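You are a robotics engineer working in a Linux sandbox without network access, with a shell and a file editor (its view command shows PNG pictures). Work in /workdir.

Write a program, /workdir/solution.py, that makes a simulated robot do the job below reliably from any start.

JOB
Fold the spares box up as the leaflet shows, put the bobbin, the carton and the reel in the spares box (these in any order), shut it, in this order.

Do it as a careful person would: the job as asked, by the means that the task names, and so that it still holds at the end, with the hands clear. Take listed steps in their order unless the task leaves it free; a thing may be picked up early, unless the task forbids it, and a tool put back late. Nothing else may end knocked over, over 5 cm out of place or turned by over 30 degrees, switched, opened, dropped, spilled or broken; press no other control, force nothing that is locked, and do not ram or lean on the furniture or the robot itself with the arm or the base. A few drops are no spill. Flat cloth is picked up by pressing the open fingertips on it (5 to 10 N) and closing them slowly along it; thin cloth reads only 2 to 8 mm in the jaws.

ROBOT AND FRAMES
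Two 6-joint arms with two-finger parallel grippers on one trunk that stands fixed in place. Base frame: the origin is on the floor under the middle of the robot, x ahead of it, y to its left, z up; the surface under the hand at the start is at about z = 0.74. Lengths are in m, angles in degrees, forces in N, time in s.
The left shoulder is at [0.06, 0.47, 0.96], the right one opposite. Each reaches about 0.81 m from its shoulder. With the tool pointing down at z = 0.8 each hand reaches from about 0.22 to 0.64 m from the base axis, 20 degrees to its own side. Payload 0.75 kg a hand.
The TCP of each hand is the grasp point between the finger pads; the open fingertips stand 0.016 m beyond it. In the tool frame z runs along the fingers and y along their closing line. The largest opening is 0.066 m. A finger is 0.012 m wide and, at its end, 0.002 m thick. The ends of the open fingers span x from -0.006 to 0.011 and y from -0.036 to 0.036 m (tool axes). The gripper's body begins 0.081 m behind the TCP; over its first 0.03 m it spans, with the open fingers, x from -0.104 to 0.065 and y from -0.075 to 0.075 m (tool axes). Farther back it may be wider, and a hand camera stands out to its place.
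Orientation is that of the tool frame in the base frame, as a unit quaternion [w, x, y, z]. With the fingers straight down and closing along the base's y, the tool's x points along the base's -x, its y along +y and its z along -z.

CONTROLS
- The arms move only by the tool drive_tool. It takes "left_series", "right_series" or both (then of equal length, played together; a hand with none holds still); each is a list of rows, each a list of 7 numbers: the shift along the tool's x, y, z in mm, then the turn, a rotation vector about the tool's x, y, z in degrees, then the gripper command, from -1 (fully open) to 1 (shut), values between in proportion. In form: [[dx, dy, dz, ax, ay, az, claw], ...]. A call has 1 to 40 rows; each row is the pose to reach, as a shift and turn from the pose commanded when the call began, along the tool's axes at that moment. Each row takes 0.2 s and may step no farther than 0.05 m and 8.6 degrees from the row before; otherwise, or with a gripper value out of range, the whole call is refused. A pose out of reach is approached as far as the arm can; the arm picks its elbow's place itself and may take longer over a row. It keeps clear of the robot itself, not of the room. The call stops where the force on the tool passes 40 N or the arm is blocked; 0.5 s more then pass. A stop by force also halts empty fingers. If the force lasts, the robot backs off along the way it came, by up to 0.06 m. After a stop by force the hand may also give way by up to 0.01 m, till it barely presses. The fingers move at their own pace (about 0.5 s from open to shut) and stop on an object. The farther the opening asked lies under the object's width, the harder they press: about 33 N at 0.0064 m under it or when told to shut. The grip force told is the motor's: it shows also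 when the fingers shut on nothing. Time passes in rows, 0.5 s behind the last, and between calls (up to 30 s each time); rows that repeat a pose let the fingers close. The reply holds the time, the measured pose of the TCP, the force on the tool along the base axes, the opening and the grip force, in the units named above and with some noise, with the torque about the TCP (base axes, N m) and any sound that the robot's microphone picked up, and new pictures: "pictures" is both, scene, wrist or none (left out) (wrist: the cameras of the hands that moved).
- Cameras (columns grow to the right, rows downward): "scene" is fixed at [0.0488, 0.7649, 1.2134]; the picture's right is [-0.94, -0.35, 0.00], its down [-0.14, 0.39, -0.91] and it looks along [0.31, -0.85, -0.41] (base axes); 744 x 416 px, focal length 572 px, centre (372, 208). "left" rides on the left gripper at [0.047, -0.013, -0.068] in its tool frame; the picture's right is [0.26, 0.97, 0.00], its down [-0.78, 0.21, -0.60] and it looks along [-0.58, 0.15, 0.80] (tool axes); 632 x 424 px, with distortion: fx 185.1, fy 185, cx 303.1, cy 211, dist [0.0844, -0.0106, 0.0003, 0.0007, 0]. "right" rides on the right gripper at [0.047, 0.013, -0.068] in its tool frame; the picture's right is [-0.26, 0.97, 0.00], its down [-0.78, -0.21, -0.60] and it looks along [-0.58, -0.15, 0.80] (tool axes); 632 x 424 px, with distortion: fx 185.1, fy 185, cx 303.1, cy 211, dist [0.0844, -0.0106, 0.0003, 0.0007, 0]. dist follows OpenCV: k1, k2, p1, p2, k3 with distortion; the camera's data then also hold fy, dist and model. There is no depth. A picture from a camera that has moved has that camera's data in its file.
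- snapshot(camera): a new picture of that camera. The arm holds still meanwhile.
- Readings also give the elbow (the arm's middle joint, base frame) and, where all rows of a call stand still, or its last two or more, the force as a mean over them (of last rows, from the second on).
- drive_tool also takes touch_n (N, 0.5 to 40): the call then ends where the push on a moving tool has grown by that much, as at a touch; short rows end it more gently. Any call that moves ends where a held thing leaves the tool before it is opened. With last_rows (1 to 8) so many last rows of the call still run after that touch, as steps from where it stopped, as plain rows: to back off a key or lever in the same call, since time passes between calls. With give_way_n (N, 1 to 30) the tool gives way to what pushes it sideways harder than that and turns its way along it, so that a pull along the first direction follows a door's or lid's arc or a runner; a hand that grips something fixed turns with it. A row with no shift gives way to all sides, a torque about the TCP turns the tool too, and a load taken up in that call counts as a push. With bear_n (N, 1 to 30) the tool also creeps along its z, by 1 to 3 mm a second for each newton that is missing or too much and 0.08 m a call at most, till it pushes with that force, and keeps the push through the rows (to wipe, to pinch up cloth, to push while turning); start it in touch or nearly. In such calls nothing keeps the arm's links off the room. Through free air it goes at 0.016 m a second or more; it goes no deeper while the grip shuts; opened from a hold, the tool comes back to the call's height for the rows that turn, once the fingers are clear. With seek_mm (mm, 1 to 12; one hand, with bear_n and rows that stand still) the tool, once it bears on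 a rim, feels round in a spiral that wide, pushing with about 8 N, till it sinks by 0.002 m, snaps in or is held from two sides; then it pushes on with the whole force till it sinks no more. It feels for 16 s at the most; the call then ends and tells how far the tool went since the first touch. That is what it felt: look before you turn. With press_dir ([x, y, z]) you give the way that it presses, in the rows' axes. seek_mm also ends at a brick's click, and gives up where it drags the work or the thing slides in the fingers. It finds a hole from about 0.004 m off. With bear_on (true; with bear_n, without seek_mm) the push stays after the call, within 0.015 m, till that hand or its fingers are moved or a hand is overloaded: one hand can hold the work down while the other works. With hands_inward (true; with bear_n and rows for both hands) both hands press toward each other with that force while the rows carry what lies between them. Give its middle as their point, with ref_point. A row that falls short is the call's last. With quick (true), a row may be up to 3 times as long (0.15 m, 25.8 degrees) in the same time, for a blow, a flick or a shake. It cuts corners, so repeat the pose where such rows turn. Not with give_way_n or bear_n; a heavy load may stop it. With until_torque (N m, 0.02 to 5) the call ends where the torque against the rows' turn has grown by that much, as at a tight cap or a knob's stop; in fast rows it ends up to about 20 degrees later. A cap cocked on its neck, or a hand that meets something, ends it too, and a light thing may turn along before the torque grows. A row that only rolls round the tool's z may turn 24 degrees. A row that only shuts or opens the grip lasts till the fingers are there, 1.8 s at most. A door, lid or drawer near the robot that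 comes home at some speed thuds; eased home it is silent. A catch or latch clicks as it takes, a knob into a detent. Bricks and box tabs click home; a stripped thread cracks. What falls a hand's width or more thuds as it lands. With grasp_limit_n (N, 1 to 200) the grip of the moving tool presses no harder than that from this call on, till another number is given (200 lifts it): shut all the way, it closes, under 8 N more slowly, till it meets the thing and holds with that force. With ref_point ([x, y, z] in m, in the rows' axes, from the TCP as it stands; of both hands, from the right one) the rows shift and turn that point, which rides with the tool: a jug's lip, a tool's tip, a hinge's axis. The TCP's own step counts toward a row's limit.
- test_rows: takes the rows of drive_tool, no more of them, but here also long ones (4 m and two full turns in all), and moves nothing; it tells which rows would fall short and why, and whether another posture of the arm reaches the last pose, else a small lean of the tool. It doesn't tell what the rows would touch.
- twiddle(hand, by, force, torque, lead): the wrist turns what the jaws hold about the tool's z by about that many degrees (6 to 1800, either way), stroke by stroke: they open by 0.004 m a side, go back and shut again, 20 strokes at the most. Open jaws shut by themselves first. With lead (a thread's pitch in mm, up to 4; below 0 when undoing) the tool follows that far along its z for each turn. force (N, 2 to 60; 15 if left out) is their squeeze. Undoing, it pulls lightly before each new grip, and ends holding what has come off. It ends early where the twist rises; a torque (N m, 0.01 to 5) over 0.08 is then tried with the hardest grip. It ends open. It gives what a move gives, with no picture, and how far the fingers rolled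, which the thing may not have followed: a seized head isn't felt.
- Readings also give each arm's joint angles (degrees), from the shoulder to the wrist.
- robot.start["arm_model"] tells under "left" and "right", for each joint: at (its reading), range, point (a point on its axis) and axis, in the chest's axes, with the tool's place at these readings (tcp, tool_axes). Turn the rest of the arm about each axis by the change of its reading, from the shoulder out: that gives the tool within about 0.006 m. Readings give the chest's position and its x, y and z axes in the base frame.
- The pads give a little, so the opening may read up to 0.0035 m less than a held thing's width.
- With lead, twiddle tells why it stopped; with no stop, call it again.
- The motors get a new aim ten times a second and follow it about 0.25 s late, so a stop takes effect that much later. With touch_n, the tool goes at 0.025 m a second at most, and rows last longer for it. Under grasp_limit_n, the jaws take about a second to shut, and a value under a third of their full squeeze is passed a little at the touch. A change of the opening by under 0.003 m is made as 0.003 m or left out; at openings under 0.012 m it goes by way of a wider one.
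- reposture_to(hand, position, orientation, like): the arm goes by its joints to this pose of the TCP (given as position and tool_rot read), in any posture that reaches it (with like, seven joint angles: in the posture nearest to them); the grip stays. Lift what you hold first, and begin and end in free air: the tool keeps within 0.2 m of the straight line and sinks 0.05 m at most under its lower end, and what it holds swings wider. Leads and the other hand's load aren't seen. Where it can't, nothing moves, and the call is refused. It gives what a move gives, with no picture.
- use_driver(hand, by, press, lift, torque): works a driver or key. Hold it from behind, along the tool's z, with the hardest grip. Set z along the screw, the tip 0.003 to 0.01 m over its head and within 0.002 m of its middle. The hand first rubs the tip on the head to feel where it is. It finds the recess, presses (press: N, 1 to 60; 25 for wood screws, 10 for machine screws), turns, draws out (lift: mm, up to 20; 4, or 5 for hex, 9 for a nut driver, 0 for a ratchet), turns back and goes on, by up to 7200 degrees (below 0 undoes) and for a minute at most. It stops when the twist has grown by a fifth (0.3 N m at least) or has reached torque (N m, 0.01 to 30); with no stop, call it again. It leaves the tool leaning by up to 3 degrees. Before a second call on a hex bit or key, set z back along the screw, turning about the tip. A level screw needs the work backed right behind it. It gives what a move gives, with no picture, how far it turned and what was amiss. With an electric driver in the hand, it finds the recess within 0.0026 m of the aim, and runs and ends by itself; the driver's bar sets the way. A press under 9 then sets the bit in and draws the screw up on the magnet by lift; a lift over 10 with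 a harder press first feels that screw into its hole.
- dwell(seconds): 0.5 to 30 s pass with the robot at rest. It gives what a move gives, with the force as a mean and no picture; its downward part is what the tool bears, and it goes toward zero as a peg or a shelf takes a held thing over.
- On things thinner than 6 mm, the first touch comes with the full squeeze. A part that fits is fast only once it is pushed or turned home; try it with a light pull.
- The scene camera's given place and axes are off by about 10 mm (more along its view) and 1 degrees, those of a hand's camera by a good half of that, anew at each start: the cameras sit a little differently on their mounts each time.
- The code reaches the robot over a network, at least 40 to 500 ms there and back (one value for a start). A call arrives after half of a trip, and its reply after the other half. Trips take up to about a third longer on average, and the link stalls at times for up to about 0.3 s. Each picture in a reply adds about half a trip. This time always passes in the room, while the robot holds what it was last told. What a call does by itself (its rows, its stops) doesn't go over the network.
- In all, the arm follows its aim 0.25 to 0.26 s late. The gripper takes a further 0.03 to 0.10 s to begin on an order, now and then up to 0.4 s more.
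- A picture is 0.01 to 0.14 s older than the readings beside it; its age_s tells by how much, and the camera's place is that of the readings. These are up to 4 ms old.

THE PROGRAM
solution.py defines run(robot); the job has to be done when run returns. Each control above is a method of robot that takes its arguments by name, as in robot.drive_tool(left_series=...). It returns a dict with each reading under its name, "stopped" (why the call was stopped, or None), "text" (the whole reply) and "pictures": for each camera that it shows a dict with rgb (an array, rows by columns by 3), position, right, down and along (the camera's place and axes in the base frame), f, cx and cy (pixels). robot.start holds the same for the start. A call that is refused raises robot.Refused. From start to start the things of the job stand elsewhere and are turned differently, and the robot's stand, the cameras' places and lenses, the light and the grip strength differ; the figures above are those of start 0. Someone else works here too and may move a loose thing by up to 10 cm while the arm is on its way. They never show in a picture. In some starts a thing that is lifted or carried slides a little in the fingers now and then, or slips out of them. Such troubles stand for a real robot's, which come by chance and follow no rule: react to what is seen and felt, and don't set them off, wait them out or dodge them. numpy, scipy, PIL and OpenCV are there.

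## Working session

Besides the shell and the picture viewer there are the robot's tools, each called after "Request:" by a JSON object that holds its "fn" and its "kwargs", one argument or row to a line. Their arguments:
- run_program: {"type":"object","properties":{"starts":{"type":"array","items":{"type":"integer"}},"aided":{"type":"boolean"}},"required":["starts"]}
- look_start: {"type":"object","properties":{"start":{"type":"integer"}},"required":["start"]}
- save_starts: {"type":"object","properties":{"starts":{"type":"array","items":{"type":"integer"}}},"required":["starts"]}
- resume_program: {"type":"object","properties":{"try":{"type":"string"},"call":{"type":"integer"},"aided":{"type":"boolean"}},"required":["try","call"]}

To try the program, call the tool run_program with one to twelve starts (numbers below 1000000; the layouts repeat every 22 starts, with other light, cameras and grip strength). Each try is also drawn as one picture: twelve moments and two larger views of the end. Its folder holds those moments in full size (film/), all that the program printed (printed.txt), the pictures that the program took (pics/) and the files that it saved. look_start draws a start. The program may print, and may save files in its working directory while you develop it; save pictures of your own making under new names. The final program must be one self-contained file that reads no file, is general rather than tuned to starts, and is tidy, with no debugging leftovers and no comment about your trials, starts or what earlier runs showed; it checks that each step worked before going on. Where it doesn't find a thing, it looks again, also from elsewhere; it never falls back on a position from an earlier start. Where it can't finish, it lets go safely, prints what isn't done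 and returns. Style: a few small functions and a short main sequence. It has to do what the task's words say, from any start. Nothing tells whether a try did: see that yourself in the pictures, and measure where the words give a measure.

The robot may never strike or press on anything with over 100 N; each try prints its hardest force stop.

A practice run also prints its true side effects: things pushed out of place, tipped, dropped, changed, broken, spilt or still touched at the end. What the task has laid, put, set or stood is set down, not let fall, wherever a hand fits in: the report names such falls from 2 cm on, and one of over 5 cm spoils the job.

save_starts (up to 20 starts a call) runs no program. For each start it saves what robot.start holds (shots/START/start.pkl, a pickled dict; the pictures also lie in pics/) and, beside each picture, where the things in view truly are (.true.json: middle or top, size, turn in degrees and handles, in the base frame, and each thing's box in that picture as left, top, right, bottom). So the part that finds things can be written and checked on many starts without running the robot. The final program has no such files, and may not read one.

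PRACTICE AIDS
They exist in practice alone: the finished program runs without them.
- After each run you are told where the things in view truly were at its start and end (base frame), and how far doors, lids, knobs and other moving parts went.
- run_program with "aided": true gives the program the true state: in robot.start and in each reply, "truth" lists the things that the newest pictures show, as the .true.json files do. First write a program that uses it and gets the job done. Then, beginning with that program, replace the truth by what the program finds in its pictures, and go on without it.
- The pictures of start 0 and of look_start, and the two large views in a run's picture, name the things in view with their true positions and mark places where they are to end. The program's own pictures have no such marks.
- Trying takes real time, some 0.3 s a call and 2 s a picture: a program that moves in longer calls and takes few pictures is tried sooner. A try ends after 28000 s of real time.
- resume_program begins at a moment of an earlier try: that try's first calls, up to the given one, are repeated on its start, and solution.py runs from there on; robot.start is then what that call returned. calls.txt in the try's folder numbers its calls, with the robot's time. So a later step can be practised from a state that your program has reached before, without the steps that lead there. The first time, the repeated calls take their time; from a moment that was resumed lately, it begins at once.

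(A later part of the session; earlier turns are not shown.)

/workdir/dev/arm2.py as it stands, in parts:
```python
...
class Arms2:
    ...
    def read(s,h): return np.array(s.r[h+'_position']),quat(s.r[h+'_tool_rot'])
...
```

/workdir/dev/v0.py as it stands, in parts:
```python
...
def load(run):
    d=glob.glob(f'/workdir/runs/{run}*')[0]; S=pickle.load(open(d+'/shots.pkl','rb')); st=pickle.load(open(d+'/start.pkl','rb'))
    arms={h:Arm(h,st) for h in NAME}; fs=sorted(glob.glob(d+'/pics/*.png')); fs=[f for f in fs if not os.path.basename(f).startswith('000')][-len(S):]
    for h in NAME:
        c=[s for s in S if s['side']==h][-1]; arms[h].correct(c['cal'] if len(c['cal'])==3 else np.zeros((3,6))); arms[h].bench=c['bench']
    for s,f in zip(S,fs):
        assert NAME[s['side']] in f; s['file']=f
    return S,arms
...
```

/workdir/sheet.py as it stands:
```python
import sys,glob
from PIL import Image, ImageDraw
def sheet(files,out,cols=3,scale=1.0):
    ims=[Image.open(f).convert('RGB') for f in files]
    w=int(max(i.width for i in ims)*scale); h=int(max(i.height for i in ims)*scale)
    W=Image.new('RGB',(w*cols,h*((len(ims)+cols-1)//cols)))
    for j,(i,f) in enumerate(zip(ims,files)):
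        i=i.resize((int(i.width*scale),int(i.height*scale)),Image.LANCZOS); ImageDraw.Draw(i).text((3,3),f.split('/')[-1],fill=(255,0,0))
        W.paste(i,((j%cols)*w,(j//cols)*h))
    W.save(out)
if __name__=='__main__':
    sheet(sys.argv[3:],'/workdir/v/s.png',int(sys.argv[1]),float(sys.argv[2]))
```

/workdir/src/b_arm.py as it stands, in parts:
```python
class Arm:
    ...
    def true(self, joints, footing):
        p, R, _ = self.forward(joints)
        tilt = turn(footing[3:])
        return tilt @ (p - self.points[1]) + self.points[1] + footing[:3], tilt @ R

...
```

```bash
cd /workdir && for f in dev/v0.py dev/m2.py dev/mock.py dev/t9.py; do echo "#### $f"; cat $f; done; cat mk; cat last
```

```text
#### dev/v0.py
import sys,pickle,json,glob,time,os
from PIL import Image
for f in ('a_head','b_arm','c_box','d_view','d_z_things'): exec(open(f'/workdir/src/{f}.py').read())
np.set_printoptions(precision=2, suppress=True, linewidth=170)
def draw(v,box,scale=1,extra=None):
    im=np.uint8(np.clip((np.exp(v.log)-8),0,255)).copy()
    im=cv2.resize(im,None,fx=scale,fy=scale,interpolation=cv2.INTER_CUBIC if scale>1 else cv2.INTER_AREA)
    for b,col in ((extra,(0,255,255)),(box,(255,0,0))):
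        if b is None: continue
        for p in b.solids().values():
            h=v.hull(p)
            if len(h): cv2.polylines(im,[np.int32(((v.pixels(h)+.5)*scale-.5)*16)],True,col,1,cv2.LINE_AA,4)
    return im
def grid(ims,cols,out='/workdir/v/s.png'):
    ims=list(ims)+[ims[0]*0]*(-len(ims)%cols)
    Image.fromarray(np.vstack([np.hstack(ims[i:i+cols]) for i in range(0,len(ims),cols)])).save(out)
def t_things(sh): return {t['name'].replace('spares box ','').replace('lid wing','wing').replace('lid flap','flap'):t for t in sh['truth'][::-1]}
def t_box(T):
    a=[];b=[]
    for k,p in (('left side',(0,76.3)),('right side',(0,-76.3)),('front wall',(-66.4,0)),('back wall',(66.6,0))):
        if k in T: a.append(p); b.append(T[k]['pivot'][:2])
    if len(a)<2: return None
    a=np.array(a); b=np.array(b)*1000; A=a-a.mean(0); Bb=b-b.mean(0)
    yaw=np.degrees(np.arctan2((A[:,0]*Bb[:,1]-A[:,1]*Bb[:,0]).sum(),(A*Bb).sum())); B=turn(Z*yaw)
    return Box.lying(*(b.mean(0)-B[:2,:2]@a.mean(0)),yaw,{k:t['now'] for k,t in T.items() if 'now' in t})
def load(run):
    d=glob.glob(f'/workdir/runs/{run}*')[0]; S=pickle.load(open(d+'/shots.pkl','rb')); st=pickle.load(open(d+'/start.pkl','rb'))
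    arms={h:Arm(h,st) for h in NAME}; fs=sorted(glob.glob(d+'/pics/*.png')); fs=[f for f in fs if not os.path.basename(f).startswith('000')][-len(S):]
    for h in NAME:
        c=[s for s in S if s['side']==h][-1]; arms[h].correct(c['cal'] if len(c['cal'])==3 else np.zeros((3,6))); arms[h].bench=c['bench']
    for s,f in zip(S,fs):
        assert NAME[s['side']] in f; s['file']=f
    return S,arms
def view(s,arms):
    a=arms[s['side']]; a.joints=s['joints']; v=View({**s['pic'],'rgb':np.array(Image.open(s['file']).convert('RGB'))},a)
    return v.balance(a.bench if a.bench is not None else v.bench_colour())
#### dev/m2.py
import sys; sys.path.insert(0,'/workdir/dev')
from mock import *
import json,glob
def layout(k):
    T={t['name']:t for f in glob.glob(f'/workdir/shots/{k}/pics/*.true.json') for t in json.load(open(f))['things']}
    return T
def load(k,leaf=610):
    ns={'__name__':'sol'}; exec(open('/workdir/solution.py').read(),ns); ns['MOCK']=True; A=ns['Arm']; A.STIFFNESS=1e15; A.LAG=0; A.SAG=0
    T=layout(k); b=T['spares box']; pose=(b['centre'][0]*1000,b['centre'][1]*1000,b['yaw']+90)
    m=Mock(ns,k,pose,leaf); return ns,m,T
if __name__=='__main__':
    for k in eval(sys.argv[1]):
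        ns,m,T=load(k); print('==',k,np.round(m.pose)); Box=ns['Box']
        ns['Rig'].views=lambda g,sides=0:[]; ns['search']=lambda *a:Box.lying(*m.pose); ns['calibrate']=lambda *a:(Box.lying(*m.pose),True)
        ns['run'](m); print('time',round(m.t))
#### dev/mock.py
"""offline robot: follows rows exactly; reports clearances"""
import sys, pickle, numpy as np
from scipy.spatial import cKDTree
from scipy.spatial.transform import Rotation
def slab(x0,x1,y0,y1,z0,z1,d=7):
    g=np.stack(np.meshgrid(*[np.linspace(a,b,max(2,int(abs(b-a)/d)+1)) for a,b in((x0,x1),(y0,y1),(z0,z1))]),-1).reshape(-1,3)
    return g[(np.isclose(g,g.min(0))|np.isclose(g,g.max(0))).any(1)]
def gripper(side,gap):
    P=[]
    for d in range(0,86,5):
        w0,w1=-6-.4*min(d,63),6+.31*min(d,63)
        if d>70: w0,w1=-22,22
        for s in(1,-1): P.append(slab(w0,w1,s*gap/2,s*(gap/2+2+.36*min(d,75)),16-d,16-d))
    n=sum(map(len,P))
    P+=[slab(-25,25,-62,62,-69,-100),slab(-30,38,-62,62,-98,-101),slab(40,66,-13*side-10,-13*side+10,-71,-99),slab(-27,27,-27,27,-100,-215),slab(-110,-60,-21,21,-97,-150),slab(-70,-25,-12,12,-125,-140)]
    return np.vstack(P),n
class Refused(Exception): pass
class Mock:
    Refused=Refused
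    def __init__(s,ns,start,pose,leaf=610,quiet=False):
        s.ns=ns; s.start=pickle.load(open(f'/workdir/shots/{start}/start.pkl','rb')); s.r=dict(s.start); s.t=0; s.leaf=leaf; s.pose=pose
        s.arms={h:ns['Arm'](h,s.start) for h in (1,-1)}; s.q={h:a.joints.copy() for h,a in s.arms.items()}; s.cmd={h:a.told for h,a in s.arms.items()}; s.gap={1:66,-1:66}; s.rep=''; s.off={1:np.zeros(6),-1:np.zeros(6)}
    def cloud(s,h,q):
        a=s.arms[h]; p,R,_=a.forward(q); P,n=gripper(h,s.gap[h]); P=P@R.T+p
        Rm,t=np.eye(3),np.zeros(3); pts=[]
        for point,step in zip(a.points,s.ns['turn'](a.axes*(q-a.zero)[:,None])): pts.append(Rm@point+t); Rm,t=Rm@step,Rm@(point-step@point)+t
        fore=np.linspace(pts[2],pts[4],30); ring=slab(-20,20,-20,20,-20,20,20)
        return np.vstack([P,(fore[:,None]+ring).reshape(-1,3)]),n
    def drive_tool(s,left_series=None,right_series=None,**kw):
        turn=s.ns['turn']; ser={h:v for h,v in((1,left_series),(-1,right_series)) if v}; n=len(next(iter(ser.values()))); assert n<=40,n
        c0=dict(s.cmd); m=dict(hh=999,trunk=999,bench=999,leaf=999,dq=0,reach=0,q5=99,roll=0); bad=''
        for i in range(n):
            for h,v in ser.items():
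                r=np.array(v[i]); pr=np.array(v[i-1]) if i else np.zeros(7); p0,R0=c0[h]
                da=s.ns['turn_of'](turn(pr[3:6]).T@turn(r[3:6]))
                if np.linalg.norm(r[:3]-pr[:3])>50 or np.linalg.norm(da)>8.6: bad+=f' STEP{i}'
                assert -1<=r[6]<=1,r
                s.cmd[h]=p0+R0@r[:3],R0@turn(r[3:6]); a=s.arms[h]; q,ok=a.inverse(*s.cmd[h],s.q[h]); s.gap[h]=(1-r[6])*33
                if not ok: bad+=f' IK{h}:{i}'
                m['dq']=max(m['dq'],np.abs(q-s.q[h]).max()); s.q[h]=q; m['q5']=min(m['q5'],abs(q[4])); m['roll']=max(m['roll'],abs(q[5]))
                p,R=s.cmd[h]; m['reach']=max(m['reach'],np.linalg.norm(p-200*R[:,2]-a.points[1]))
            C={h:s.cloud(h,s.q[h]+s.off[h]) for h in(1,-1)}
            m['hh']=min(m['hh'],cKDTree(C[1][0]).query(C[-1][0],distance_upper_bound=80)[0].min())
            for h in ser:
                P,k=C[h]; m['trunk']=min(m['trunk'],np.maximum(P[:,0]-168,P[:,2]-840).min()); m['bench']=min(m['bench'],P[k:,2].min()-740)
                L=P[np.abs(P[:,1]-s.pose[1])<220]
                if len(L): m['leaf']=min(m['leaf'],((s.leaf-L[:,0])*.9+(L[:,2]-740)*.42).min())
        s.t+=n*.2+.7; lim=dict(hh=20,trunk=12,bench=24,leaf=20,q5=12)
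        s.rep=bad+''.join(f' {k}={v:.0f}' for k,v in m.items() if (k in lim and v<lim[k]) or (k=='dq' and v>16) or (k=='reach' and v>578) or (k=='roll' and v>160))
        return s.reply()
    def reply(s):
        r=dict(s.r); r['stopped']=None; r['text']=''; r['time_s']=round(s.t,1); r['pictures']={}
        for h,a in s.arms.items():
            p,R,_=a.forward(s.q[h]); x,y,z,w=Rotation.from_matrix(R).as_quat(); n=a.name
            r[n+'_position']=p/1000; r[n+'_tool_rot']=[w,x,y,z]; r[n+'_joint angles']=np.insert(s.q[h],2,0); r[n+'_gripper_width']=s.gap[h]/1000
        return r
    def dwell(s,seconds): s.t+=seconds; s.rep=''; return s.reply()
    def snapshot(s,camera): s.rep=''; return s.reply()
if __name__=='__main__':
    for pose in eval(sys.argv[1]):
        ns={'__name__':'sol'}; exec(open('/workdir/solution.py').read(),ns); ns['MOCK']=True; ns['Arm'].STIFFNESS=1e15; ns['Arm'].LAG=0; ns['Arm'].SAG=0; ns['DQ']={1:np.zeros(6),-1:np.zeros(6)}
        m=Mock(ns,20,pose); print('==',pose); ns['run'](m); print('time',round(m.t))
#### dev/t9.py
exec(open('dev/v0.py').read())
from scipy.spatial import cKDTree
def items(k):
    T={t['name']:t for f in glob.glob(f'shots/{k}/pics/*.true.json') for t in json.load(open(f))['things']}; P=[]
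    for n in ('bobbin','carton','reel'):
        t=T[n]; c=np.array(t['centre'])*1000; a=np.linspace(0,360,24,endpoint=False); d=np.c_[cos(a),sin(a),0*a]
        if n=='reel': q=d*18
        else: h=np.array(t['size'][:2])*500; q=(d/np.abs(d[:,:2]/h).max(1)[:,None])@turn(Z*t['yaw']).T
        P.append(c+q)
    b=T['spares box']; return np.vstack(P),(b['centre'][0]*1000,b['centre'][1]*1000,b['yaw']+90)
def gap(P,x,y,yaw,rects):
    L=(P-[x,y,0])@turn(Z*yaw); out=[]
    for u0,u1,v0,v1 in rects:
        du=np.maximum(u0-L[:,0],L[:,0]-u1); dv=np.maximum(v0-L[:,1],L[:,1]-v1)
        out.append(np.where((du>0)&(dv>0),np.hypot(du,dv),np.maximum(du,dv)).min())
    return np.array(out)
FLAT=[(-122,116,-121,121),(140,220,-109,109),(-164,272,-72,72)]
def stage1(P,*p):
    return min(gap(P,*p,FLAT).min(),*(gap(P,*p,[(u-12,u+12,*sorted((s*121,s*163))) for u in (-35,-18,0,18,35)]).max() for s in (1,-1)))
def stage3(P,*p):
    return min(gap(P,*p,[(-68,68,-100,100),(140,220,-109,109),(-68,300,-72,72)]).min(),*(gap(P,*p,[(u-12,u+12,*sorted((s*109,s*150))) for u in (165,185,205)]).max() for s in (1,-1)))
def stage2(P,*p):
    s=1 if p[1]>0 else -1
    return gap(P,*p,[(-68,68,-110,110),(140,220,-109,109),(-164,272,-77,77),(-142,-118,*sorted((0,s*150)))]).min()
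for k in range(22):
    P,p0=items(k); out=f'{k:2d} {np.round(p0)}'
    for name,f,xs in (('1',stage1,(310,320,330)),('3',stage3,(255,265,275)),('2',stage2,(355,365))):
        for yaws in ((0,),(-10,-5,0,5,10)):
            c,p=max((min(f(P,x,y,a),12)-abs(y)*.05-abs(a)*.15,(x,y,a)) for x in xs for y in range(-70,71,5) for a in yaws); out+=f' |{name} {p} {f(P,*p):.0f}'
            if name=='1' and len(yaws)==1: out+=' path %.0f'%min(gap(P,*q,FLAT).min() for q in np.linspace(p0,p,12))
    print(out)
#!/bin/bash
cd /workdir; cat "$@" > solution.py; python3 -c "import ast;ast.parse(open('solution.py').read())"
#!/bin/bash
cd /workdir; d=$(ls -d runs/* | tail -1); echo $d; date
python3 sheet.py ${1:-3} ${2:-0.9} $(ls $d/pics/*.png | tail -n +4)
```

View /workdir/start0/pics/000_scene.png

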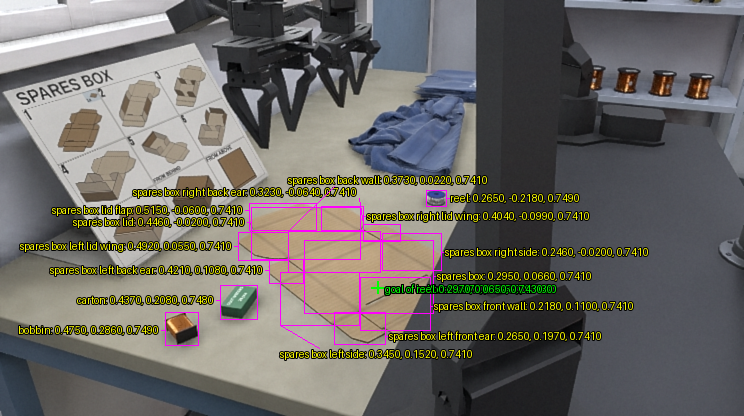

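```bash
cd /workdir && sed -n '/^class Rig/,$p' dev/arm2.py | head -90; for r in 019 020 024; do echo "#### $r"; cut -c1-170 runs/${r}_start20/printed.txt | head -120; done
```

```text
#### 019
1 fly l e=[ 1  0 -1] F=[ 2 -2  2] w=0 r e=[ 0 -1  0] F=[0 2 1] w=0  
2 press l e=[1 2 0] F=[-5  7 18] w=0 r e=[ 0 -3 -1] F=[-1 -6 15] w=0  
3 slide l e=[ 0  1 -2] F=[ 3 -4 -5] w=0 r e=[4 1 1] F=[ 3  4 -2] w=0 box [15  0] -8 tilt0  
4 up l e=[-1  1 -1] F=[ 1  0 -4] w=0 r e=[ 3 -1  1] F=[-1 -1 -4] w=0  
5 fly l e=[2 2 1] F=[-5  4  2] w=0 r e=[ 2 -1  0] F=[ 4  5 -3] w=66  
6 hold l e=[-2  1  1] F=[-9  8 24] w=0  
7 down r e=[ 3 -3 -1] F=[-4 -7 10] w=66  
8 in r e=[ 4  0 -1] F=[ -2 -22  11] w=66  
9 flick r e=[-1  6  6] F=[-1 -1 -3] w=66 RS=14 
10 back r e=[-1  0  0] F=[ 3  5 -3] w=66  
11 back r e=[2 1 2] F=[-2 -2  3] w=66  
12 fold r e=[ 2 -2  0] F=[-2 -8  4] w=66 RS=131 
13 dwell l e=[0 1 1] F=[-6  9 27] w=0 r e=[ 2  0 -1] F=[-1 -5  2] w=66 RS=135 RBE=-2 RFE=-2 
14 release r e=[ 0 -1  1] F=[ 4  5 -4] w=66 RS=80 
15 up r e=[ 0 -3 -2] F=[ 0  0 -4] w=66 l e=[ 0  1 -2] F=[ 0  1 -4] w=0  
16 fly r e=[1 0 0] F=[-3 -6  0] w=0 l e=[ 2 -1  0] F=[ 5 -3 -3] w=66  
17 hold r e=[-2 -2 -1] F=[ -6 -13  22] w=0  
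18 down l e=[-1  0  0] F=[-7  6 11] w=66  
19 in l e=[2 0 0] F=[-4 16  5] w=66  
20 flick l e=[ 0 -5  5] F=[-1  0 -4] w=66 LS=11 
21 back l e=[-1  0  1] F=[ 6 -3 -5] w=66  
22 back l e=[-3  1  0] F=[-3  2  2] w=66  
23 fold l e=[2 1 0] F=[-3  7  4] w=66 LS=133 
24 dwell l e=[ 3  0 -1] F=[-4  8  5] w=66 r e=[-1 -1 -1] F=[-3 -9 24] w=0 LS=137 LBE=-6 LFE=-6 
25 release l e=[0 1 0] F=[ 5 -3 -4] w=66 LS=82 LBE=-1 LFE=-1 
26 up r e=[ 0 -3  1] F=[ 0  0 -4] w=0 l e=[0 2 0] F=[-2  0 -3] w=66 box [-1 -2] 0 tilt0  
27 fly r e=[ 3 -1 -1] F=[-6 -4  3] w=0 l e=[ 1 -1  0] F=[-7  6  1] w=30 box [-1 -2] 0 tilt0  
28 hold r e=[ 2 -2 -1] F=[-3 -5 22] w=0 box [ 0 -2] 0 tilt0  
29 grip l e=[ 0  0 -4] F=[0 0 2] w=2 LS=89 
30 ear l e=[ 3  0 -2] F=[-6  3 -1] w=2 box [1 4] -1 tilt0 LBE=150 LS=87 lid=2 BW=-3 
31 ear off l e=[ 4  1 -4] F=[ 0  0 -3] w=20 box [1 4] -1 tilt0 LBE=79 lid=0 BW=0 LS=80 
32 fly l e=[-1  3 -1] F=[ 5 -6 -2] w=29 box [2 4] -1 tilt0  
33 grip l e=[0 0 0] F=[ 3 -3  4] w=30 box [2 4] -1 tilt2 lid=4 FW=2 BW=-6 LS=84 stopped in row 3 (left hand): the force on the tool passed its limit at 48 N (the readings
34 ear l e=[0 0 0] F=[-2  3  4] w=0 box [2 4] -1 tilt1 LFE=14 LS=93 stopped in row 3 (left hand): the force on the tool passed its limit at 50 N (the readings are from af
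35 ear off l e=[ 1  0 -3] F=[ 0  1 -3] w=20 box [2 4] -1 tilt0 lid=1 LFE=3 LS=82 BW=-1 
36 up r e=[ 1 -1 -3] F=[ 4  4 -3] w=0 box [2 4] -1 tilt0  
37 fly l e=[-1 -5 -2] F=[-8  3  1] w=0 r e=[1 1 1] F=[-5 -8  0] w=30 box [2 4] -1 tilt0  
38 hold l e=[ 2 -5  1] F=[-5  3 22] w=0 box [3 3] -2 tilt0  
39 grip r e=[ 1  0 -1] F=[1 1 2] w=2 RS=89 
40 ear r e=[4 0 1] F=[-4 -5 -1] w=2 box [ 1 -2] 1 tilt1 RBE=152 lid=3 BW=-4 
41 ear off r e=[ 3 -2 -3] F=[ 0  0 -4] w=20 box [ 1 -2] 1 tilt0 RBE=80 lid=0 BW=0 RS=79 
42 fly r e=[-1  0 -2] F=[ 3  6 -2] w=29 box [ 0 -2] 1 tilt0  
43 grip r e=[-3  0 -3] F=[-2 -3  1] w=0 RS=74 
44 ear r e=[ 2 -2  0] F=[-1 -3 -2] w=0  
45 ear off r e=[3 1 2] F=[ 1  2 -3] w=20  
46 up l e=[ -3  -1 -13] F=[-1  1 -2] w=0 box [-4  2] 1 tilt0  
47 fly l e=[ 0 -1 -3] F=[ 5 -3 -4] w=0 r e=[ 1 -1  2] F=[ 3  5 -2] w=0 box [-4  2] 1 tilt0  
48 fly l e=[ 1 -3 -1] F=[-4  7  0] w=24 r e=[1 1 0] F=[-3 -9  0] w=24 box [-4  2] 1 tilt0  
49 grip l e=[ 9 17  0] F=[-3 17 16] w=2 r e=[  6 -16  -5] F=[ -1 -21  14] w=5 box [ 5 20] -0 tilt0 LS=92 RS=23 
50 tilt l e=[ 1 -2  2] F=[ 5 -5 -1] w=2 r e=[ 1 -1 -1] F=[1 1 2] w=0 box [-17   0] 1 tilt16 LS=89 RS=42 RFE=0 WT=6 IW=7 
51 level l e=[ 2 -5  5] F=[-6  7  5] w=2 r e=[2 0 1] F=[ -3 -10   2] w=0 box [-5 -4] -1 tilt5 BW=5 FW=-2 WT=-1 IW=-1 
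52 tilt l e=[ 3 -3  2] F=[-7  6  4] w=2 r e=[3 1 1] F=[ -6 -10   2] w=0 box [ 8 -3] -1 tilt30 BW=23 FW=0 
53 level l e=[ 1 -4  1] F=[ 5 -4  1] w=2 r e=[ 2 -1 -2] F=[ 3  8 -3] w=0 box [-2 -2] -1 tilt1 BW=6 
54 carry l e=[ 2 -3  1] F=[-4  8  5] w=2 r e=[4 2 4] F=[-6 -6  2] w=0 box [-2 -2] -1 tilt1 FW=2 
55 off l e=[-2 -2 -1] F=[-1  1 -4] w=24 r e=[ 4 -1 -2] F=[-1  0 -3] w=24 box [-2 -2] -1 tilt0 LS=82 
56 fly l e=[ 1 -2 -2] F=[-4  4  2] w=0 r e=[ 2 -1  1] F=[ 2  4 -4] w=64  
57 hold l e=[ 1 -2  0] F=[-4  5 22] w=0 box [ 1 -2] -0 tilt0  
58 under r e=[ 2 -1  1] F=[-2 -6  6] w=66 FW=0 RS=19 
59 raise r e=[ 4 -2  2] F=[ 0 -1 -5] w=66 RFE=-2 RS=41 
60 raise r e=[ 4 -2  4] F=[-2 -2  0] w=66  
61 over r e=[4 0 3] F=[-4 -4  4] w=66  
62 off r e=[2 0 3] F=[ 4  5 -3] w=66  
63 up r e=[ 1 -2  4] F=[-1 -1 -4] w=66  
64 fly r e=[4 0 1] F=[-3 -6  1] w=0  
65 push r e=[ 1 -1 -1] F=[1 1 2] w=45  
66 roll r e=[ 0 -1  1] F=[1 0 3] w=48  
67 roll r e=[3 1 0] F=[-3 -5  1] w=24  
68 pinch r e=[-1 -2 -1] F=[ 1 -2  2] w=0  
69 off r e=[2 1 0] F=[ 0 -1 -4] w=30  
#### 020
32 fly l e=[ 0  0 -1] F=[ 4 -5 -4] w=54 LS=80 LBE=79 
33 grip l e=[1 0 0] F=[-7  9  5] w=2 box [0 2] -0 tilt0 LFE=2 LS=90 
34 ear l e=[-3 -2  1] F=[ 1 -2 -3] w=2 box [0 2] -0 tilt0 LFE=153 LS=88 
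35 ear off l e=[ 4  0 -1] F=[ 0  1 -4] w=30 LFE=83 LS=82 
36 up r e=[-2 -5 -9] F=[ 1  1 -3] w=0 box [-4 -1] -1 tilt0  
37 fly l e=[ 1 -2  0] F=[-9  3  1] w=0 r e=[0 1 0] F=[-5 -7  0] w=54 box [-3 -1] -1 tilt0 RS=80 
38 hold l e=[ 2 -1  1] F=[ 1  3 20] w=0 box [-3 -1] -1 tilt0  
39 grip r e=[ 0  1 -1] F=[-5 -9  2] w=2 RS=90 
40 ear r e=[ 6  1 -1] F=[-2 -3  2] w=2 RBE=152 RS=87 
41 ear off r e=[ 1  1 -3] F=[-1 -1 -4] w=30 RBE=82 RS=80 
42 fly r e=[ 0  0 -3] F=[ 2  6 -3] w=54  
43 grip r e=[0 0 0] F=[-3 -9  3] w=2 RS=90 
44 ear r e=[1 2 4] F=[-1 -6 -1] w=2 box [ 0 -1] 0 tilt1 RFE=155 RS=88 lid=2 BW=-2 
45 ear off r e=[ 1  1 -1] F=[ 0  0 -4] w=30 box [ 0 -2] 0 tilt0 RFE=84 lid=0 RS=81 BW=0 
46 up l e=[-2  1 -5] F=[ 2 -2 -3] w=0 box [-5 -1] 1 tilt0  
47 fly l e=[ 0 -1 -3] F=[ 5 -3 -3] w=0 r e=[-1 -1  1] F=[ 3  5 -3] w=0 box [-4 -1] 1 tilt0  
48 fly l e=[ 1 -2  0] F=[-4  5  0] w=50 r e=[2 2 2] F=[-2 -7  0] w=50  
49 grip l e=[ 1 -2  1] F=[-4  6  2] w=2 r e=[2 1 1] F=[-3 -7  2] w=2 LS=90 RS=90 
50 tilt l e=[ 2 -2  2] F=[ 0 -2  4] w=2 r e=[1 2 2] F=[1 2 4] w=2 box [-11  -1] 0 tilt35 FW=34 WT=2 
51 level l e=[ 2 -1  2] F=[-5  6  3] w=2 r e=[3 2 2] F=[-4 -7  7] w=2 box [1 0] 0 tilt1 FW=13 
52 tilt l e=[2 1 2] F=[-8  7  5] w=2 r e=[3 0 1] F=[ -5 -10   1] w=2 box [10  0] -0 tilt31 LS=88 LBE=81 BW=29 FW=-1 WT=-1 
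53 level l e=[-1 -1  1] F=[ 5 -6 -1] w=2 r e=[1 1 2] F=[ 4  8 -1] w=2 LS=90 LBE=79 FW=17 BW=8 WT=6 IW=5 
54 carry l e=[ 1 -1  1] F=[-6  7  4] w=2 r e=[1 2 1] F=[-4 -8  3] w=2 FW=1 WT=0 IW=1 
55 off l e=[ 1 -3 -1] F=[-1  2 -4] w=36 r e=[ 1  2 -1] F=[ 0 -1 -3] w=36 LS=82 RS=81 
56 fly l e=[ 0 -3  1] F=[-4  4  1] w=0 r e=[0 0 2] F=[ 3  4 -4] w=66  
57 hold l e=[ 0 -1  0] F=[ 1  1 21] w=0  
58 under r e=[0 0 2] F=[-2 -4  2] w=66  
59 raise r e=[1 1 1] F=[-1 -1 -4] w=66  
60 raise r e=[2 2 4] F=[-3 -3  1] w=66  
61 over r e=[1 0 1] F=[-5 -4  3] w=66  
62 off r e=[3 1 1] F=[ 4  4 -3] w=66  
63 up r e=[4 1 2] F=[ 1  1 -3] w=66  
64 fly r e=[1 2 1] F=[-3 -6  0] w=0  
65 push r e=[ 1 -1 -1] F=[2 1 2] w=45  
66 roll r e=[ 0  0 -2] F=[1 1 2] w=48  
67 roll r e=[1 2 1] F=[1 1 2] w=24  
68 pinch r e=[ 1 -1 -2] F=[2 0 4] w=2 RFE=89 
69 off r e=[ 1  0 -1] F=[-1 -1 -3] w=30 RFE=84 
#### 024
50 carry l e=[ 1 -1  1] F=[-5  5  1] w=2 r e=[2 1 1] F=[-4 -6  1] w=2 LS=90 RS=90 RFE=84 LFE=83 RBE=82 LBE=79 
51 tilt l e=[ 1 -2  2] F=[ 1 -3  3] w=2 r e=[0 1 1] F=[1 4 3] w=2 box [-24  -1] -0 tilt51 RFE=87 LFE=87 FW=50 WT=2 
52 level l e=[ 0 -1  4] F=[-8  8  6] w=2 r e=[2 1 4] F=[-5 -9  4] w=2 box [-1  0] -0 tilt1 RFE=83 LFE=83 FW=20 
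53 off r e=[ 0  1 -2] F=[ 0 -1 -4] w=36 box [ 0 -2] 0 tilt1 RS=81 
54 regrip l e=[0 0 0] F=[-2  3  6] w=2  
55 fly r e=[ 0 -2  2] F=[ 4  4 -2] w=66  
56 under r e=[0 0 0] F=[-1 -4  3] w=66  
57 raise r e=[-1  0 -4] F=[-1 -2 -5] w=66 box [0 0] -0 tilt3 LS=92 FW=41 LFE=88 
58 raise r e=[-1  0 -2] F=[-5 -4 -2] w=66 box [3 1] -0 tilt5 RFE=87 FW=80 BW=2 
59 off r e=[1 3 3] F=[-1 -1 -4] w=66 box [2 2] -1 tilt0 LS=90 BW=0 LFE=86 RFE=84 FW=39 
62 up r e=[2 0 5] F=[ 0  0 -3] w=66  
63 fly r e=[-1  1  1] F=[-2 -6  0] w=0  
64 push r e=[0 2 2] F=[-4 -6  2] w=40 box [3 1] 1 tilt0 IW=5 WT=6 RFE=88 FW=82 LFE=89 RS=79 
65 push r e=[1 3 4] F=[-4 -5  5] w=56 box [4 1] 2 tilt0 WT=42 RFE=97 IW=13 FW=91 LFE=91 
66 roll r e=[0 2 2] F=[-4 -4  5] w=46 box [4 1] 2 tilt0 WT=84 RS=88 
67 roll r e=[4 0 2] F=[-3 -5  4] w=42 box [4 1] 2 tilt0 RFE=93 WT=98 IW=27 RS=91 
68 roll r e=[4 0 0] F=[-1 -6  4] w=32 box [3 1] 1 tilt0 IW=56 
69 pinch r e=[3 1 1] F=[5 4 3] w=8 box [2 1] 0 tilt0 RFE=90 IW=107 WT=73 RS=88 
70 off r e=[ 2  1 -1] F=[ 0  0 -3] w=30 box [2 1] 0 tilt0 WT=76 IW=102 
```

```bash
cd /workdir && for r in 035 037; do echo "#### $r"; cut -c1-170 runs/${r}_start20/printed.txt | head -120; done; cat dev/e9.py; cat dev/e8.py
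```

```text
#### 035
119 fly l e=[ 0  1 -2] F=[ 2 -4 -1] w=0 r e=[-3  1 -2] F=[ 5  6 -2] w=0 LS=90 RBE=82 LBE=95 WT=88 IW=91 FW=89 RLW=100 RS=89 RFE=90 LLW=101 
120 hold l e=[ 3 -2  8] F=[-2  3 29] w=0 box [0 3] -0 tilt11  
121 ear r e=[0 0 0] F=[ 2 -1  1] w=0 box [-9 -1] -5 tilt10 RBE=111 IW=94 WT=85 stopped in row 14 (right hand): the force on the tool passed its limit at 40 N (the reading
    stops so far: 1, the hardest at 40 N
122 off r e=[-2  2 -5] F=[ 0 -1 -4] w=0 box [-10   5] -3 tilt0 RBE=82 RS=92 
    stops so far: 1, the hardest at 40 N
123 up l e=[0 1 2] F=[ 0  1 -4] w=0 box [-10   6] -3 tilt0  
    stops so far: 1, the hardest at 40 N
124 fly l e=[-1 -2  5] F=[ 3 -4 -3] w=0 r e=[0 3 1] F=[ 3  4 -2] w=0 box [-10   6] -3 tilt0  
    stops so far: 1, the hardest at 40 N
125 fly l e=[ 0 -1  2] F=[-1  7  1] w=36 r e=[-2  3  1] F=[-3 -5  1] w=36 box [-10   6] -3 tilt0  
    stops so far: 1, the hardest at 40 N
126 grip l e=[1 0 0] F=[-1 -2  8] w=2 r e=[-1  4  0] F=[-1 -6  5] w=2  
    stops so far: 1, the hardest at 40 N
127 carry l e=[ 1 -2  0] F=[-2  6  2] w=2 r e=[-1  2  0] F=[-3 -5  3] w=2  
    stops so far: 1, the hardest at 40 N
128 tilt l e=[-1  0 -2] F=[-10   9   2] w=2 r e=[0 0 0] F=[-6 -8  4] w=2 box [39  1] -0 tilt66 RS=90 RBE=88 BW=64 lid=2 
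    stops so far: 1, the hardest at 40 N
129 dwell l e=[ 0  0 -2] F=[-5  7  1] w=2 r e=[ 0  0 -1] F=[-3 -6  3] w=2 box [39  1] -1 tilt66  
    stops so far: 1, the hardest at 40 N
130 level l e=[-1  0  1] F=[ 1 -1  1] w=2 r e=[-2  4  0] F=[-1  0  5] w=2 box [-2  1] 0 tilt0 RBE=84 BW=30 lid=0 
    stops so far: 1, the hardest at 40 N
131 carry l e=[ 0 -2  0] F=[-4  6  4] w=2 r e=[-2  2  0] F=[-4 -6  2] w=2 box [-2 -1] 0 tilt0 LF=68 
    stops so far: 1, the hardest at 40 N
132 off l e=[ 1 -2 -2] F=[ 0  1 -4] w=30 r e=[-2  2 -4] F=[ 0 -1 -3] w=30 box [-2 -1] 0 tilt0  
    stops so far: 1, the hardest at 40 N
133 fly r e=[-3  1 -1] F=[ 6  4 -2] w=0  
    stops so far: 1, the hardest at 40 N
134 fly l e=[ 3 -2  2] F=[ 2 -7 -2] w=0  
    stops so far: 1, the hardest at 40 N
135 pin l e=[0 2 1] F=[-1  1 19] w=0  
    stops so far: 1, the hardest at 40 N
136 fly r e=[-1  0  0] F=[-6 -2  2] w=0  
    stops so far: 1, the hardest at 40 N
137 under r e=[ 3 -2 -2] F=[-5 -6  4] w=0 box [2 2] 2 tilt0  
    stops so far: 1, the hardest at 40 N
138 bw r e=[-2 -2 -7] F=[ 8  2 -5] w=0 box [2 2] 2 tilt2 RBE=86 BW=50 
    stops so far: 1, the hardest at 40 N
139 bw r e=[-1 -3 -9] F=[ 8  2 -5] w=0 box [2 2] 2 tilt3 FW=91 BW=60 
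    stops so far: 1, the hardest at 40 N
140 bw r e=[ 2 -3 -8] F=[ 9  1 -5] w=0 box [3 1] 2 tilt6 RBE=88 BW=69 
    stops so far: 1, the hardest at 40 N
141 bw r e=[ 2 -3 -7] F=[ 9  1 -5] w=0 box [3 1] 2 tilt8 BW=85 
    stops so far: 1, the hardest at 40 N
142 lid r e=[ 3 -4 -7] F=[ 4 -6 -4] w=0 box [3 1] 2 tilt10 RBE=90 BW=90 
    stops so far: 1, the hardest at 40 N
143 lid r e=[ 9 -8 -3] F=[ 6 -8 -2] w=0 box [2 1] 2 tilt15  
    stops so far: 1, the hardest at 40 N
144 lid r e=[12 -6  4] F=[ 9 -6  0] w=0 box [1 1] 2 tilt19 RBE=93 
    stops so far: 1, the hardest at 40 N
145 lid r e=[16 -7  6] F=[ 9 -7  2] w=0 box [1 1] 2 tilt20  
    stops so far: 1, the hardest at 40 N
146 unpin l e=[-2  0 -1] F=[-1  7  1] w=0 box [-92  42] -16 tilt4 lid=3 RBE=87 FW=89 BW=59 
    stops so far: 1, the hardest at 40 N
147 lid r e=[26 -5  0] F=[22  1 -3] w=0 box [-6  4] 1 tilt2 RLW=103 RBE=108 lid=15 BW=91 FW=91 LF=64 LBE=109 
    stops so far: 1, the hardest at 40 N
time_s: 349.7
left_position: [0.1971, 0.0559, 0.8219]
left_tool_rot: [0.23, 0.101, 0.959, -0.131]
left_force: [3.4, -7.7, -2.1]
left_moment: [0.12, 0.02, 0.18]
left_gripper_width: 0.0
left_grasp_force: 25.1
left_joint angles: [81.3, 20.6, 0.0, 118.3, -51.1, 28.0, 112.4]
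left_elbow: [0.084, 0.3101, 1.22]
left hand out of reach, approached as far as the arm can: row 15 (row 15: the arm would meet the robot's body; short by 0.004 m and 1.0 degrees)
right_position: [0.3135, -0.0311, 0.8296]
right_tool_rot: [0.041, 0.167, 0.944, 0.281]
right_force: [17.1, -0.5, 1.4]
right_moment: [0.02, -0.19, 0.17]
right_gripper_width: 0.0
right_grasp_force: 26.0
right_joint angles: [56.8, 25.8, 0.0, 108.0, 30.3, 16.3, 49.9]
right_elbow: [0.1611, -0.3158, 1.2041]
left joints allow a turn about the tool's z of: [0.0, 0.0]
chest position: [-0.0001, -0.0002, 0.9598]
chest axes: [[1.0, 0.0, 0.0], [0.0, 1.0, 0.0], [0.0, 0.0, 1.0]]
stops so far: 1, the hardest at 40 N
Traceback (most recent call last):
  File "solution.py", line 435, in run
    for p in ((-75,10,63),(-65,10,58),(-56,10,54)): g.move({-s:[front(g,-s,*p)]},pace=6,tag='tuck',pictures='both')
                                                    ~~~~~~^^^^^^^^^^^^^^^^^^^^^^^^^^^^^^^^^^^^^^^^^^^^^^^^^^^^^^^^^
  File "solution.py", line 216, in move
    s.note(s.robot.drive_tool(**{NAME[h]+'_series':s.arms[h].rows(v[i:i+40]) for h,v in plans.items()},**kw),tag,paths)
    ~~~~~~^^^^^^^^^^^^^^^^^^^^^^^^^^^^^^^^^^^^^^^^^^^^^^^^^^^^^^^^^^^^^^^^^^^^^^^^^^^^^^^^^^^^^^^^^^^^^^^^^^^^^^^^^^^^^
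  File "solution.py", line 188, in note
    if 'out of reach' in r['text']: print(r['text']); raise Exception('short')
                                                      ^^^^^^^^^^^^^^^^^^^^^^^^
Exception: short
#### 037
133 fly l e=[-1 -1  1] F=[ 5 -4 -3] w=0 r e=[-2  2  0] F=[ 6  3 -3] w=0 RS=90 LS=90 LBE=94 RBE=84 LLW=101 RLW=100 WT=84 BW=30 FW=89 LF=68 
134 fly l e=[-2 -1 -1] F=[ 1 -1  1] w=36 r e=[-2  3 -3] F=[-6 -1  3] w=0  
135 grip l e=[-1 -1  1] F=[-4  5  9] w=8 r e=[-4  5 -5] F=[-6 -3  3] w=0  
136 under r e=[-1  1 -4] F=[-6 -7  3] w=0  
137 bw r e=[-3 -1 -6] F=[ 9  2 -4] w=0 box [1 0] 1 tilt0 RBE=86 BW=43 
138 bw r e=[ -5  -1 -11] F=[ 8  2 -6] w=0 box [2 0] 1 tilt1 BW=53 
139 bw r e=[-2 -1 -9] F=[ 1 -2 -6] w=0 box [3 0] 2 tilt2 RBE=88 lid=3 BW=64 
140 bw r e=[-2  0 -7] F=[ 0  0 -3] w=0 box [2 0] 1 tilt2 lid=6 BW=77 
141 bw r e=[ 0  1 -2] F=[-6 -4  1] w=0 box [ 1 -2] 0 tilt2 RBE=90 BW=89 
142 bw r e=[ 3 -2 -4] F=[10  3 -1] w=0 box [ 0 -3] -1 tilt2 lid=9 BW=91 
143 bw r e=[ 4 -2  0] F=[11  3 -1] w=0 box [-1 -4] -2 tilt2 lid=20 RBE=92 
144 bw r e=[2 0 1] F=[7 4 0] w=0 box [-2 -4] -1 tilt1 lid=44 
145 dwell l e=[-2 -4  1] F=[-3  3  8] w=8 r e=[0 0 2] F=[4 2 0] w=0 box [-2 -5] -1 tilt0  
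146 back r e=[-1  3 -2] F=[-9 -5  1] w=0 box [-2 -5] -1 tilt0 lid=25 RBE=87 BW=52 
147 off l e=[-1  0  0] F=[ 3 -5 -4] w=26 box [-2 -3] -2 tilt0 LFE=90 IW=96 
148 fly l e=[-1 -1  0] F=[-1  6  1] w=0  
149 pin l e=[ 0 -1  2] F=[-5  5 24] w=0 r e=[-1  2 -5] F=[ 2  1 -3] w=0 box [-5  2] -1 tilt0 FW=91 
150 lid r e=[-3  1 -7] F=[11  5 -4] w=0 box [-5  2] -1 tilt0 BW=63 
151 lid r e=[-2  1 -6] F=[10  5 -2] w=0 box [-5  1] -1 tilt0 lid=28 RBE=89 BW=80 
152 lid r e=[-1  1 -3] F=[ 8  5 -2] w=0 box [-5  1] -1 tilt0 lid=32 BW=90 
153 lid r e=[-1  2  0] F=[ 8  5 -1] w=0 box [-5  1] -1 tilt0 lid=47 
154 tuck r e=[2 1 2] F=[8 4 2] w=0 l e=[-1 -1  2] F=[-2  1  6] w=0 box [-5  1] -1 tilt0 FW=89 LF=78 
155 tuck r e=[5 2 5] F=[9 4 3] w=0 l e=[ 1 -1  1] F=[-5  8 18] w=0 box [-5  1] -1 tilt0 lid=43 LF=100 
156 lid r e=[1 3 5] F=[ 5 -1  6] w=0 l e=[ 0 -1  2] F=[ 1 -6 13] w=0 box [-5  1] -1 tilt0 LF=105 lid=55 
157 lid r e=[-5  1 -3] F=[3 2 5] w=0 l e=[-1 -1  2] F=[ 0 -6 11] w=0 box [-5  1] -1 tilt0 LF=107 lid=75 
158 lid r e=[-7  0 -9] F=[3 2 4] w=0 l e=[-2  0  2] F=[-2 -1 13] w=0 box [-5  1] -2 tilt0 LF=92 FW=91 lid=89 
159 over l e=[-1 -2 -1] F=[-3  8  1] w=0 box [-6  1] -2 tilt0 FW=89 
160 press r e=[-6  0 -6] F=[3 1 9] w=0 l e=[-1  3 -5] F=[-1 -1 12] w=0 box [-6  1] -2 tilt0 lid=93 
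161 dwell l e=[-1  3 -5] F=[-2 -1 13] w=0 r e=[-5  0 -5] F=[ 3 -1 10] w=0 box [-6  1] -2 tilt0  
162 off r e=[-4  3 -2] F=[ 0  0 -3] w=0 box [-6  1] -2 tilt0 LF=85 RFE=90 
163 off l e=[ 0  1 -2] F=[-1  2 -4] w=0 box [-6  2] -2 tilt0 lid=95 BW=87 
164 dwell l e=[1 0 3] F=[ 2 -1 -3] w=0 r e=[-2  4  2] F=[ 1  1 -2] w=0 box [-6  2] -2 tilt0  
165  l e=[1 0 1] F=[ 0  1 -3] w=0 box [-6  2] -2 tilt0  
RESUME=''
def run(robot):
    g=Rig(robot)
    y=g.o[1]
    slide(g,np.array([330,y,BENCH]),0); g.locate()
    for s in (RIGHT,LEFT): side(g,s)
    for s in (LEFT,RIGHT): ears(g,s)
    tilt(g,np.array([360,y,BENCH]),0); g.locate()
    s=RIGHT
    raise_front(g,s)
    roll_front(g,s)
RESUME=''
import re
def run(robot):
    g=Rig(robot); a=g.arms[RIGHT]; p0,R0=a.told
    def row(p,R): return [float(x) for x in (*R0.T@(p-p0),*turn_of(R0.T@R),1 if gap==0 else -1)]
    first=True
    for name,R in (('vert cam',lean(-1,0)),('vert d405',lean(-1,0,0,X)),('vert rail',lean(-1,0,0,Y)),('45 cam',lean(-1,45)),('35 rail',lean(-1,35,0,Y))):
        for gap in (0,66):
            out=[]
            for z in (-20,10,30,50,80,110,140,170):
                if gap and z not in(10,30): continue
                rows=[row(np.array([400,-90,BENCH+200])-16*R[:,2],R)]+[row(np.array([x,-90,BENCH+z])-16*R[:,2],R) for x in range(330,139,-5)]
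                try: t=robot.test_rows(right_series=rows)['text']
                except Exception as e: t=str(e)
                if first: print(t[:900]); first=False
                m=re.search(r'rows? (\d+)',t)
                out.append((z,330-5*(int(m.group(1))-2) if m else None))
            print(name,gap,out)
```

```bash
cd /workdir && cat > dev/t11.py <<'E'
exec(open('dev/v0.py').read())
for k in range(22):
    T={t['name']:t for f in glob.glob(f'shots/{k}/pics/*.true.json') for t in json.load(open(f))['things']}
    b=T['spares box']; print(k,'box',(np.array(b['centre'][:2])*1000).round().astype(int),round(b['yaw']+90),*[f"{n} {(np.array(T[n]['centre'][:2])*1000).round().astype(int)} {round(T[n]['yaw'])}" for n in SIZES],[n for n in T if n not in SIZES and 'spares' not in n])
E
python3 dev/t11.py; grep -n "RESUME" -A6 dev/arm2.py dev/base.py dev/h.py | head -50; for r in 030 031 032 033 034; do echo "## $r"; grep -E "flick|back|lift|release|flat" runs/${r}_start20/printed.txt | cut -c1-130 | head -24; done; head -c 600 runs/038_start4/calls.txt
```

```text
0 box [295  66] -30 carton [437 208] -83 bobbin [475 286] 149 reel [ 265 -218] 119 []
1 box [328 -18] -19 carton [521 118] -159 bobbin [329 170] 24 reel [ 379 -206] -42 []
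2 box [360  13] 1 carton [403 210] 58 bobbin [309 202] 137 reel [ 351 -172] -29 []
3 box [345  43] -18 carton [584 186] 76 bobbin [458 176] -7 reel [ 403 -158] -66 []
4 box [265 -68] -4 carton [423 130] 151 bobbin [509  70] -84 reel [ 365 -248] -153 []
5 box [301  76] -20 carton [511 257] -52 bobbin [317 292] -86 reel [ 408 -142] -59 []
6 box [280  -4] 11 carton [493 234] -25 bobbin [313 243] 45 reel [ 505 -159] -49 []
7 box [332  46] -31 carton [569 236] 54 bobbin [398 233] -34 reel [ 337 -208] -116 []
8 box [314 -32] 12 carton [441 169] 125 bobbin [306 180] 163 reel [ 357 -287] -64 []
9 box [320 -61] -15 carton [553  52] -173 bobbin [414  96] -72 reel [ 284 -242] 171 []
10 box [263  95] 24 carton [317 305] -167 bobbin [534 268] 47 reel [ 368 -123] -18 []
11 box [362 -86] -16 carton [432 134] -72 bobbin [611 120] -8 reel [ 436 -312] 69 []
12 box [367 123] 6 carton [421 305] -142 bobbin [352 305] 37 reel [ 425 -117] -97 []
13 box [355 -84] -6 carton [515 136] -115 bobbin [438 123] 13 reel [ 342 -312] -130 []
14 box [351 -92] 17 carton [426 119] -148 bobbin [591  86] -2 reel [ 279 -300] -116 []
15 box [371 -88] 25 carton [591 139] -159 bobbin [420  95] -133 reel [ 294 -310] 77 []
16 box [339 -63] 4 carton [462 125] 110 bobbin [278  89] 62 reel [ 524 -244] 94 []
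17 box [317 -60] -5 carton [544  81] 99 bobbin [404 136] 82 reel [ 480 -227] 0 []
18 box [280   2] 7 carton [331 231] 24 bobbin [409 196] 119 reel [ 361 -143] -103 []
19 box [382  25] 21 carton [414 219] 49 bobbin [583 206] 79 reel [ 372 -188] -81 []
20 box [359  26] -11 carton [530 168] 8 bobbin [453 191] -82 reel [ 463 -172] -161 []
21 box [381  55] -12 carton [480 208] 164 bobbin [604 227] 31 reel [ 336 -149] 156 []
dev/h.py:19:            for n,t,arms in pickle.load(open('/workdir/runs/%s/log.pkl'%RESUME,'rb')):
dev/h.py-20-                s.log.append((n,t,arms))
dev/h.py-21-                if abs(t-s.r['time_s'])<.06: s.arms={h:Arm.__new__(Arm) for h in NAME}; [s.arms[h].__dict__.update(arms[h]) for h in NAME]; s.n=n; break
dev/h.py-22-            else: raise Exception('no state')
dev/h.py-23-        s.locate()
dev/h.py-24-    def locate(s):
dev/h.py-25-        if not MOCK: s.o,s.B=true_frame(s.r)
## 030
## 031
## 032
## 033
## 034
81 flick r e=[ 4 -2  1] F=[19  4 -1] w=48 LF=34 
82 back r e=[-1  0 -2] F=[-10  -5   2] w=46 LF=12 
83 lift r e=[ 2 -1  0] F=[12  4 -1] w=47 LF=75 
85 release r e=[ 3 -3 -8] F=[-1  0 -3] w=46 LF=68 
91 flick r e=[-2 -6 -5] F=[ -5 -15  -1] w=66 RLW=29 
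92 back r e=[-1 -1 -1] F=[ 6  3 -4] w=64 RLW=13 
93 lift r e=[ 0 -1  1] F=[-5 -8  4] w=65 RLW=79 
95 flat r e=[0 2 0] F=[-6 -5 14] w=27 RLW=172 
97 release r e=[ 1 -2 -3] F=[ 3  2 -4] w=46 RLW=100 
103 flick l e=[ 2  6 -3] F=[-1 12 -3] w=66 LLW=27 
104 back l e=[-1  1 -1] F=[ 6 -4 -4] w=66 LLW=11 
105 lift l e=[1 0 0] F=[-5 11  5] w=66 LLW=77 
107 flat l e=[2 0 2] F=[-9 13 19] w=25 LLW=172 
109 release l e=[-1  1 -6] F=[ 0  0 -4] w=46 LLW=101 
Traceback (most recent call last):
1 1.4 s drive_tool
2 1.6 s snapshot
3 1.8 s snapshot
4 3.9 s drive_tool
5 4.0 s snapshot
6 4.2 s snapshot
7 7.0 s drive_tool
8 7.1 s snapshot
9 7.3 s snapshot
10 11.4 s drive_tool
11 11.6 s snapshot
12 11.8 s snapshot
13 14.3 s drive_tool
14 14.4 s snapshot
15 14.7 s snapshot
16 18.5 s drive_tool
17 18.6 s snapshot
18 18.9 s snapshot
19 28.5 s drive_tool
20 28.6 s snapshot
21 28.8 s snapshot
22 29.8 s drive_tool
23 31.2 s drive_tool
24 31.3 s snapshot
```

```bash
cd /workdir && python3 sheet.py 3 0.62 $(for k in 3 7 9 11 14 15 19 21 17; do echo shots/$k/pics/000_scene.png; done)
```

```text
(no output)
```

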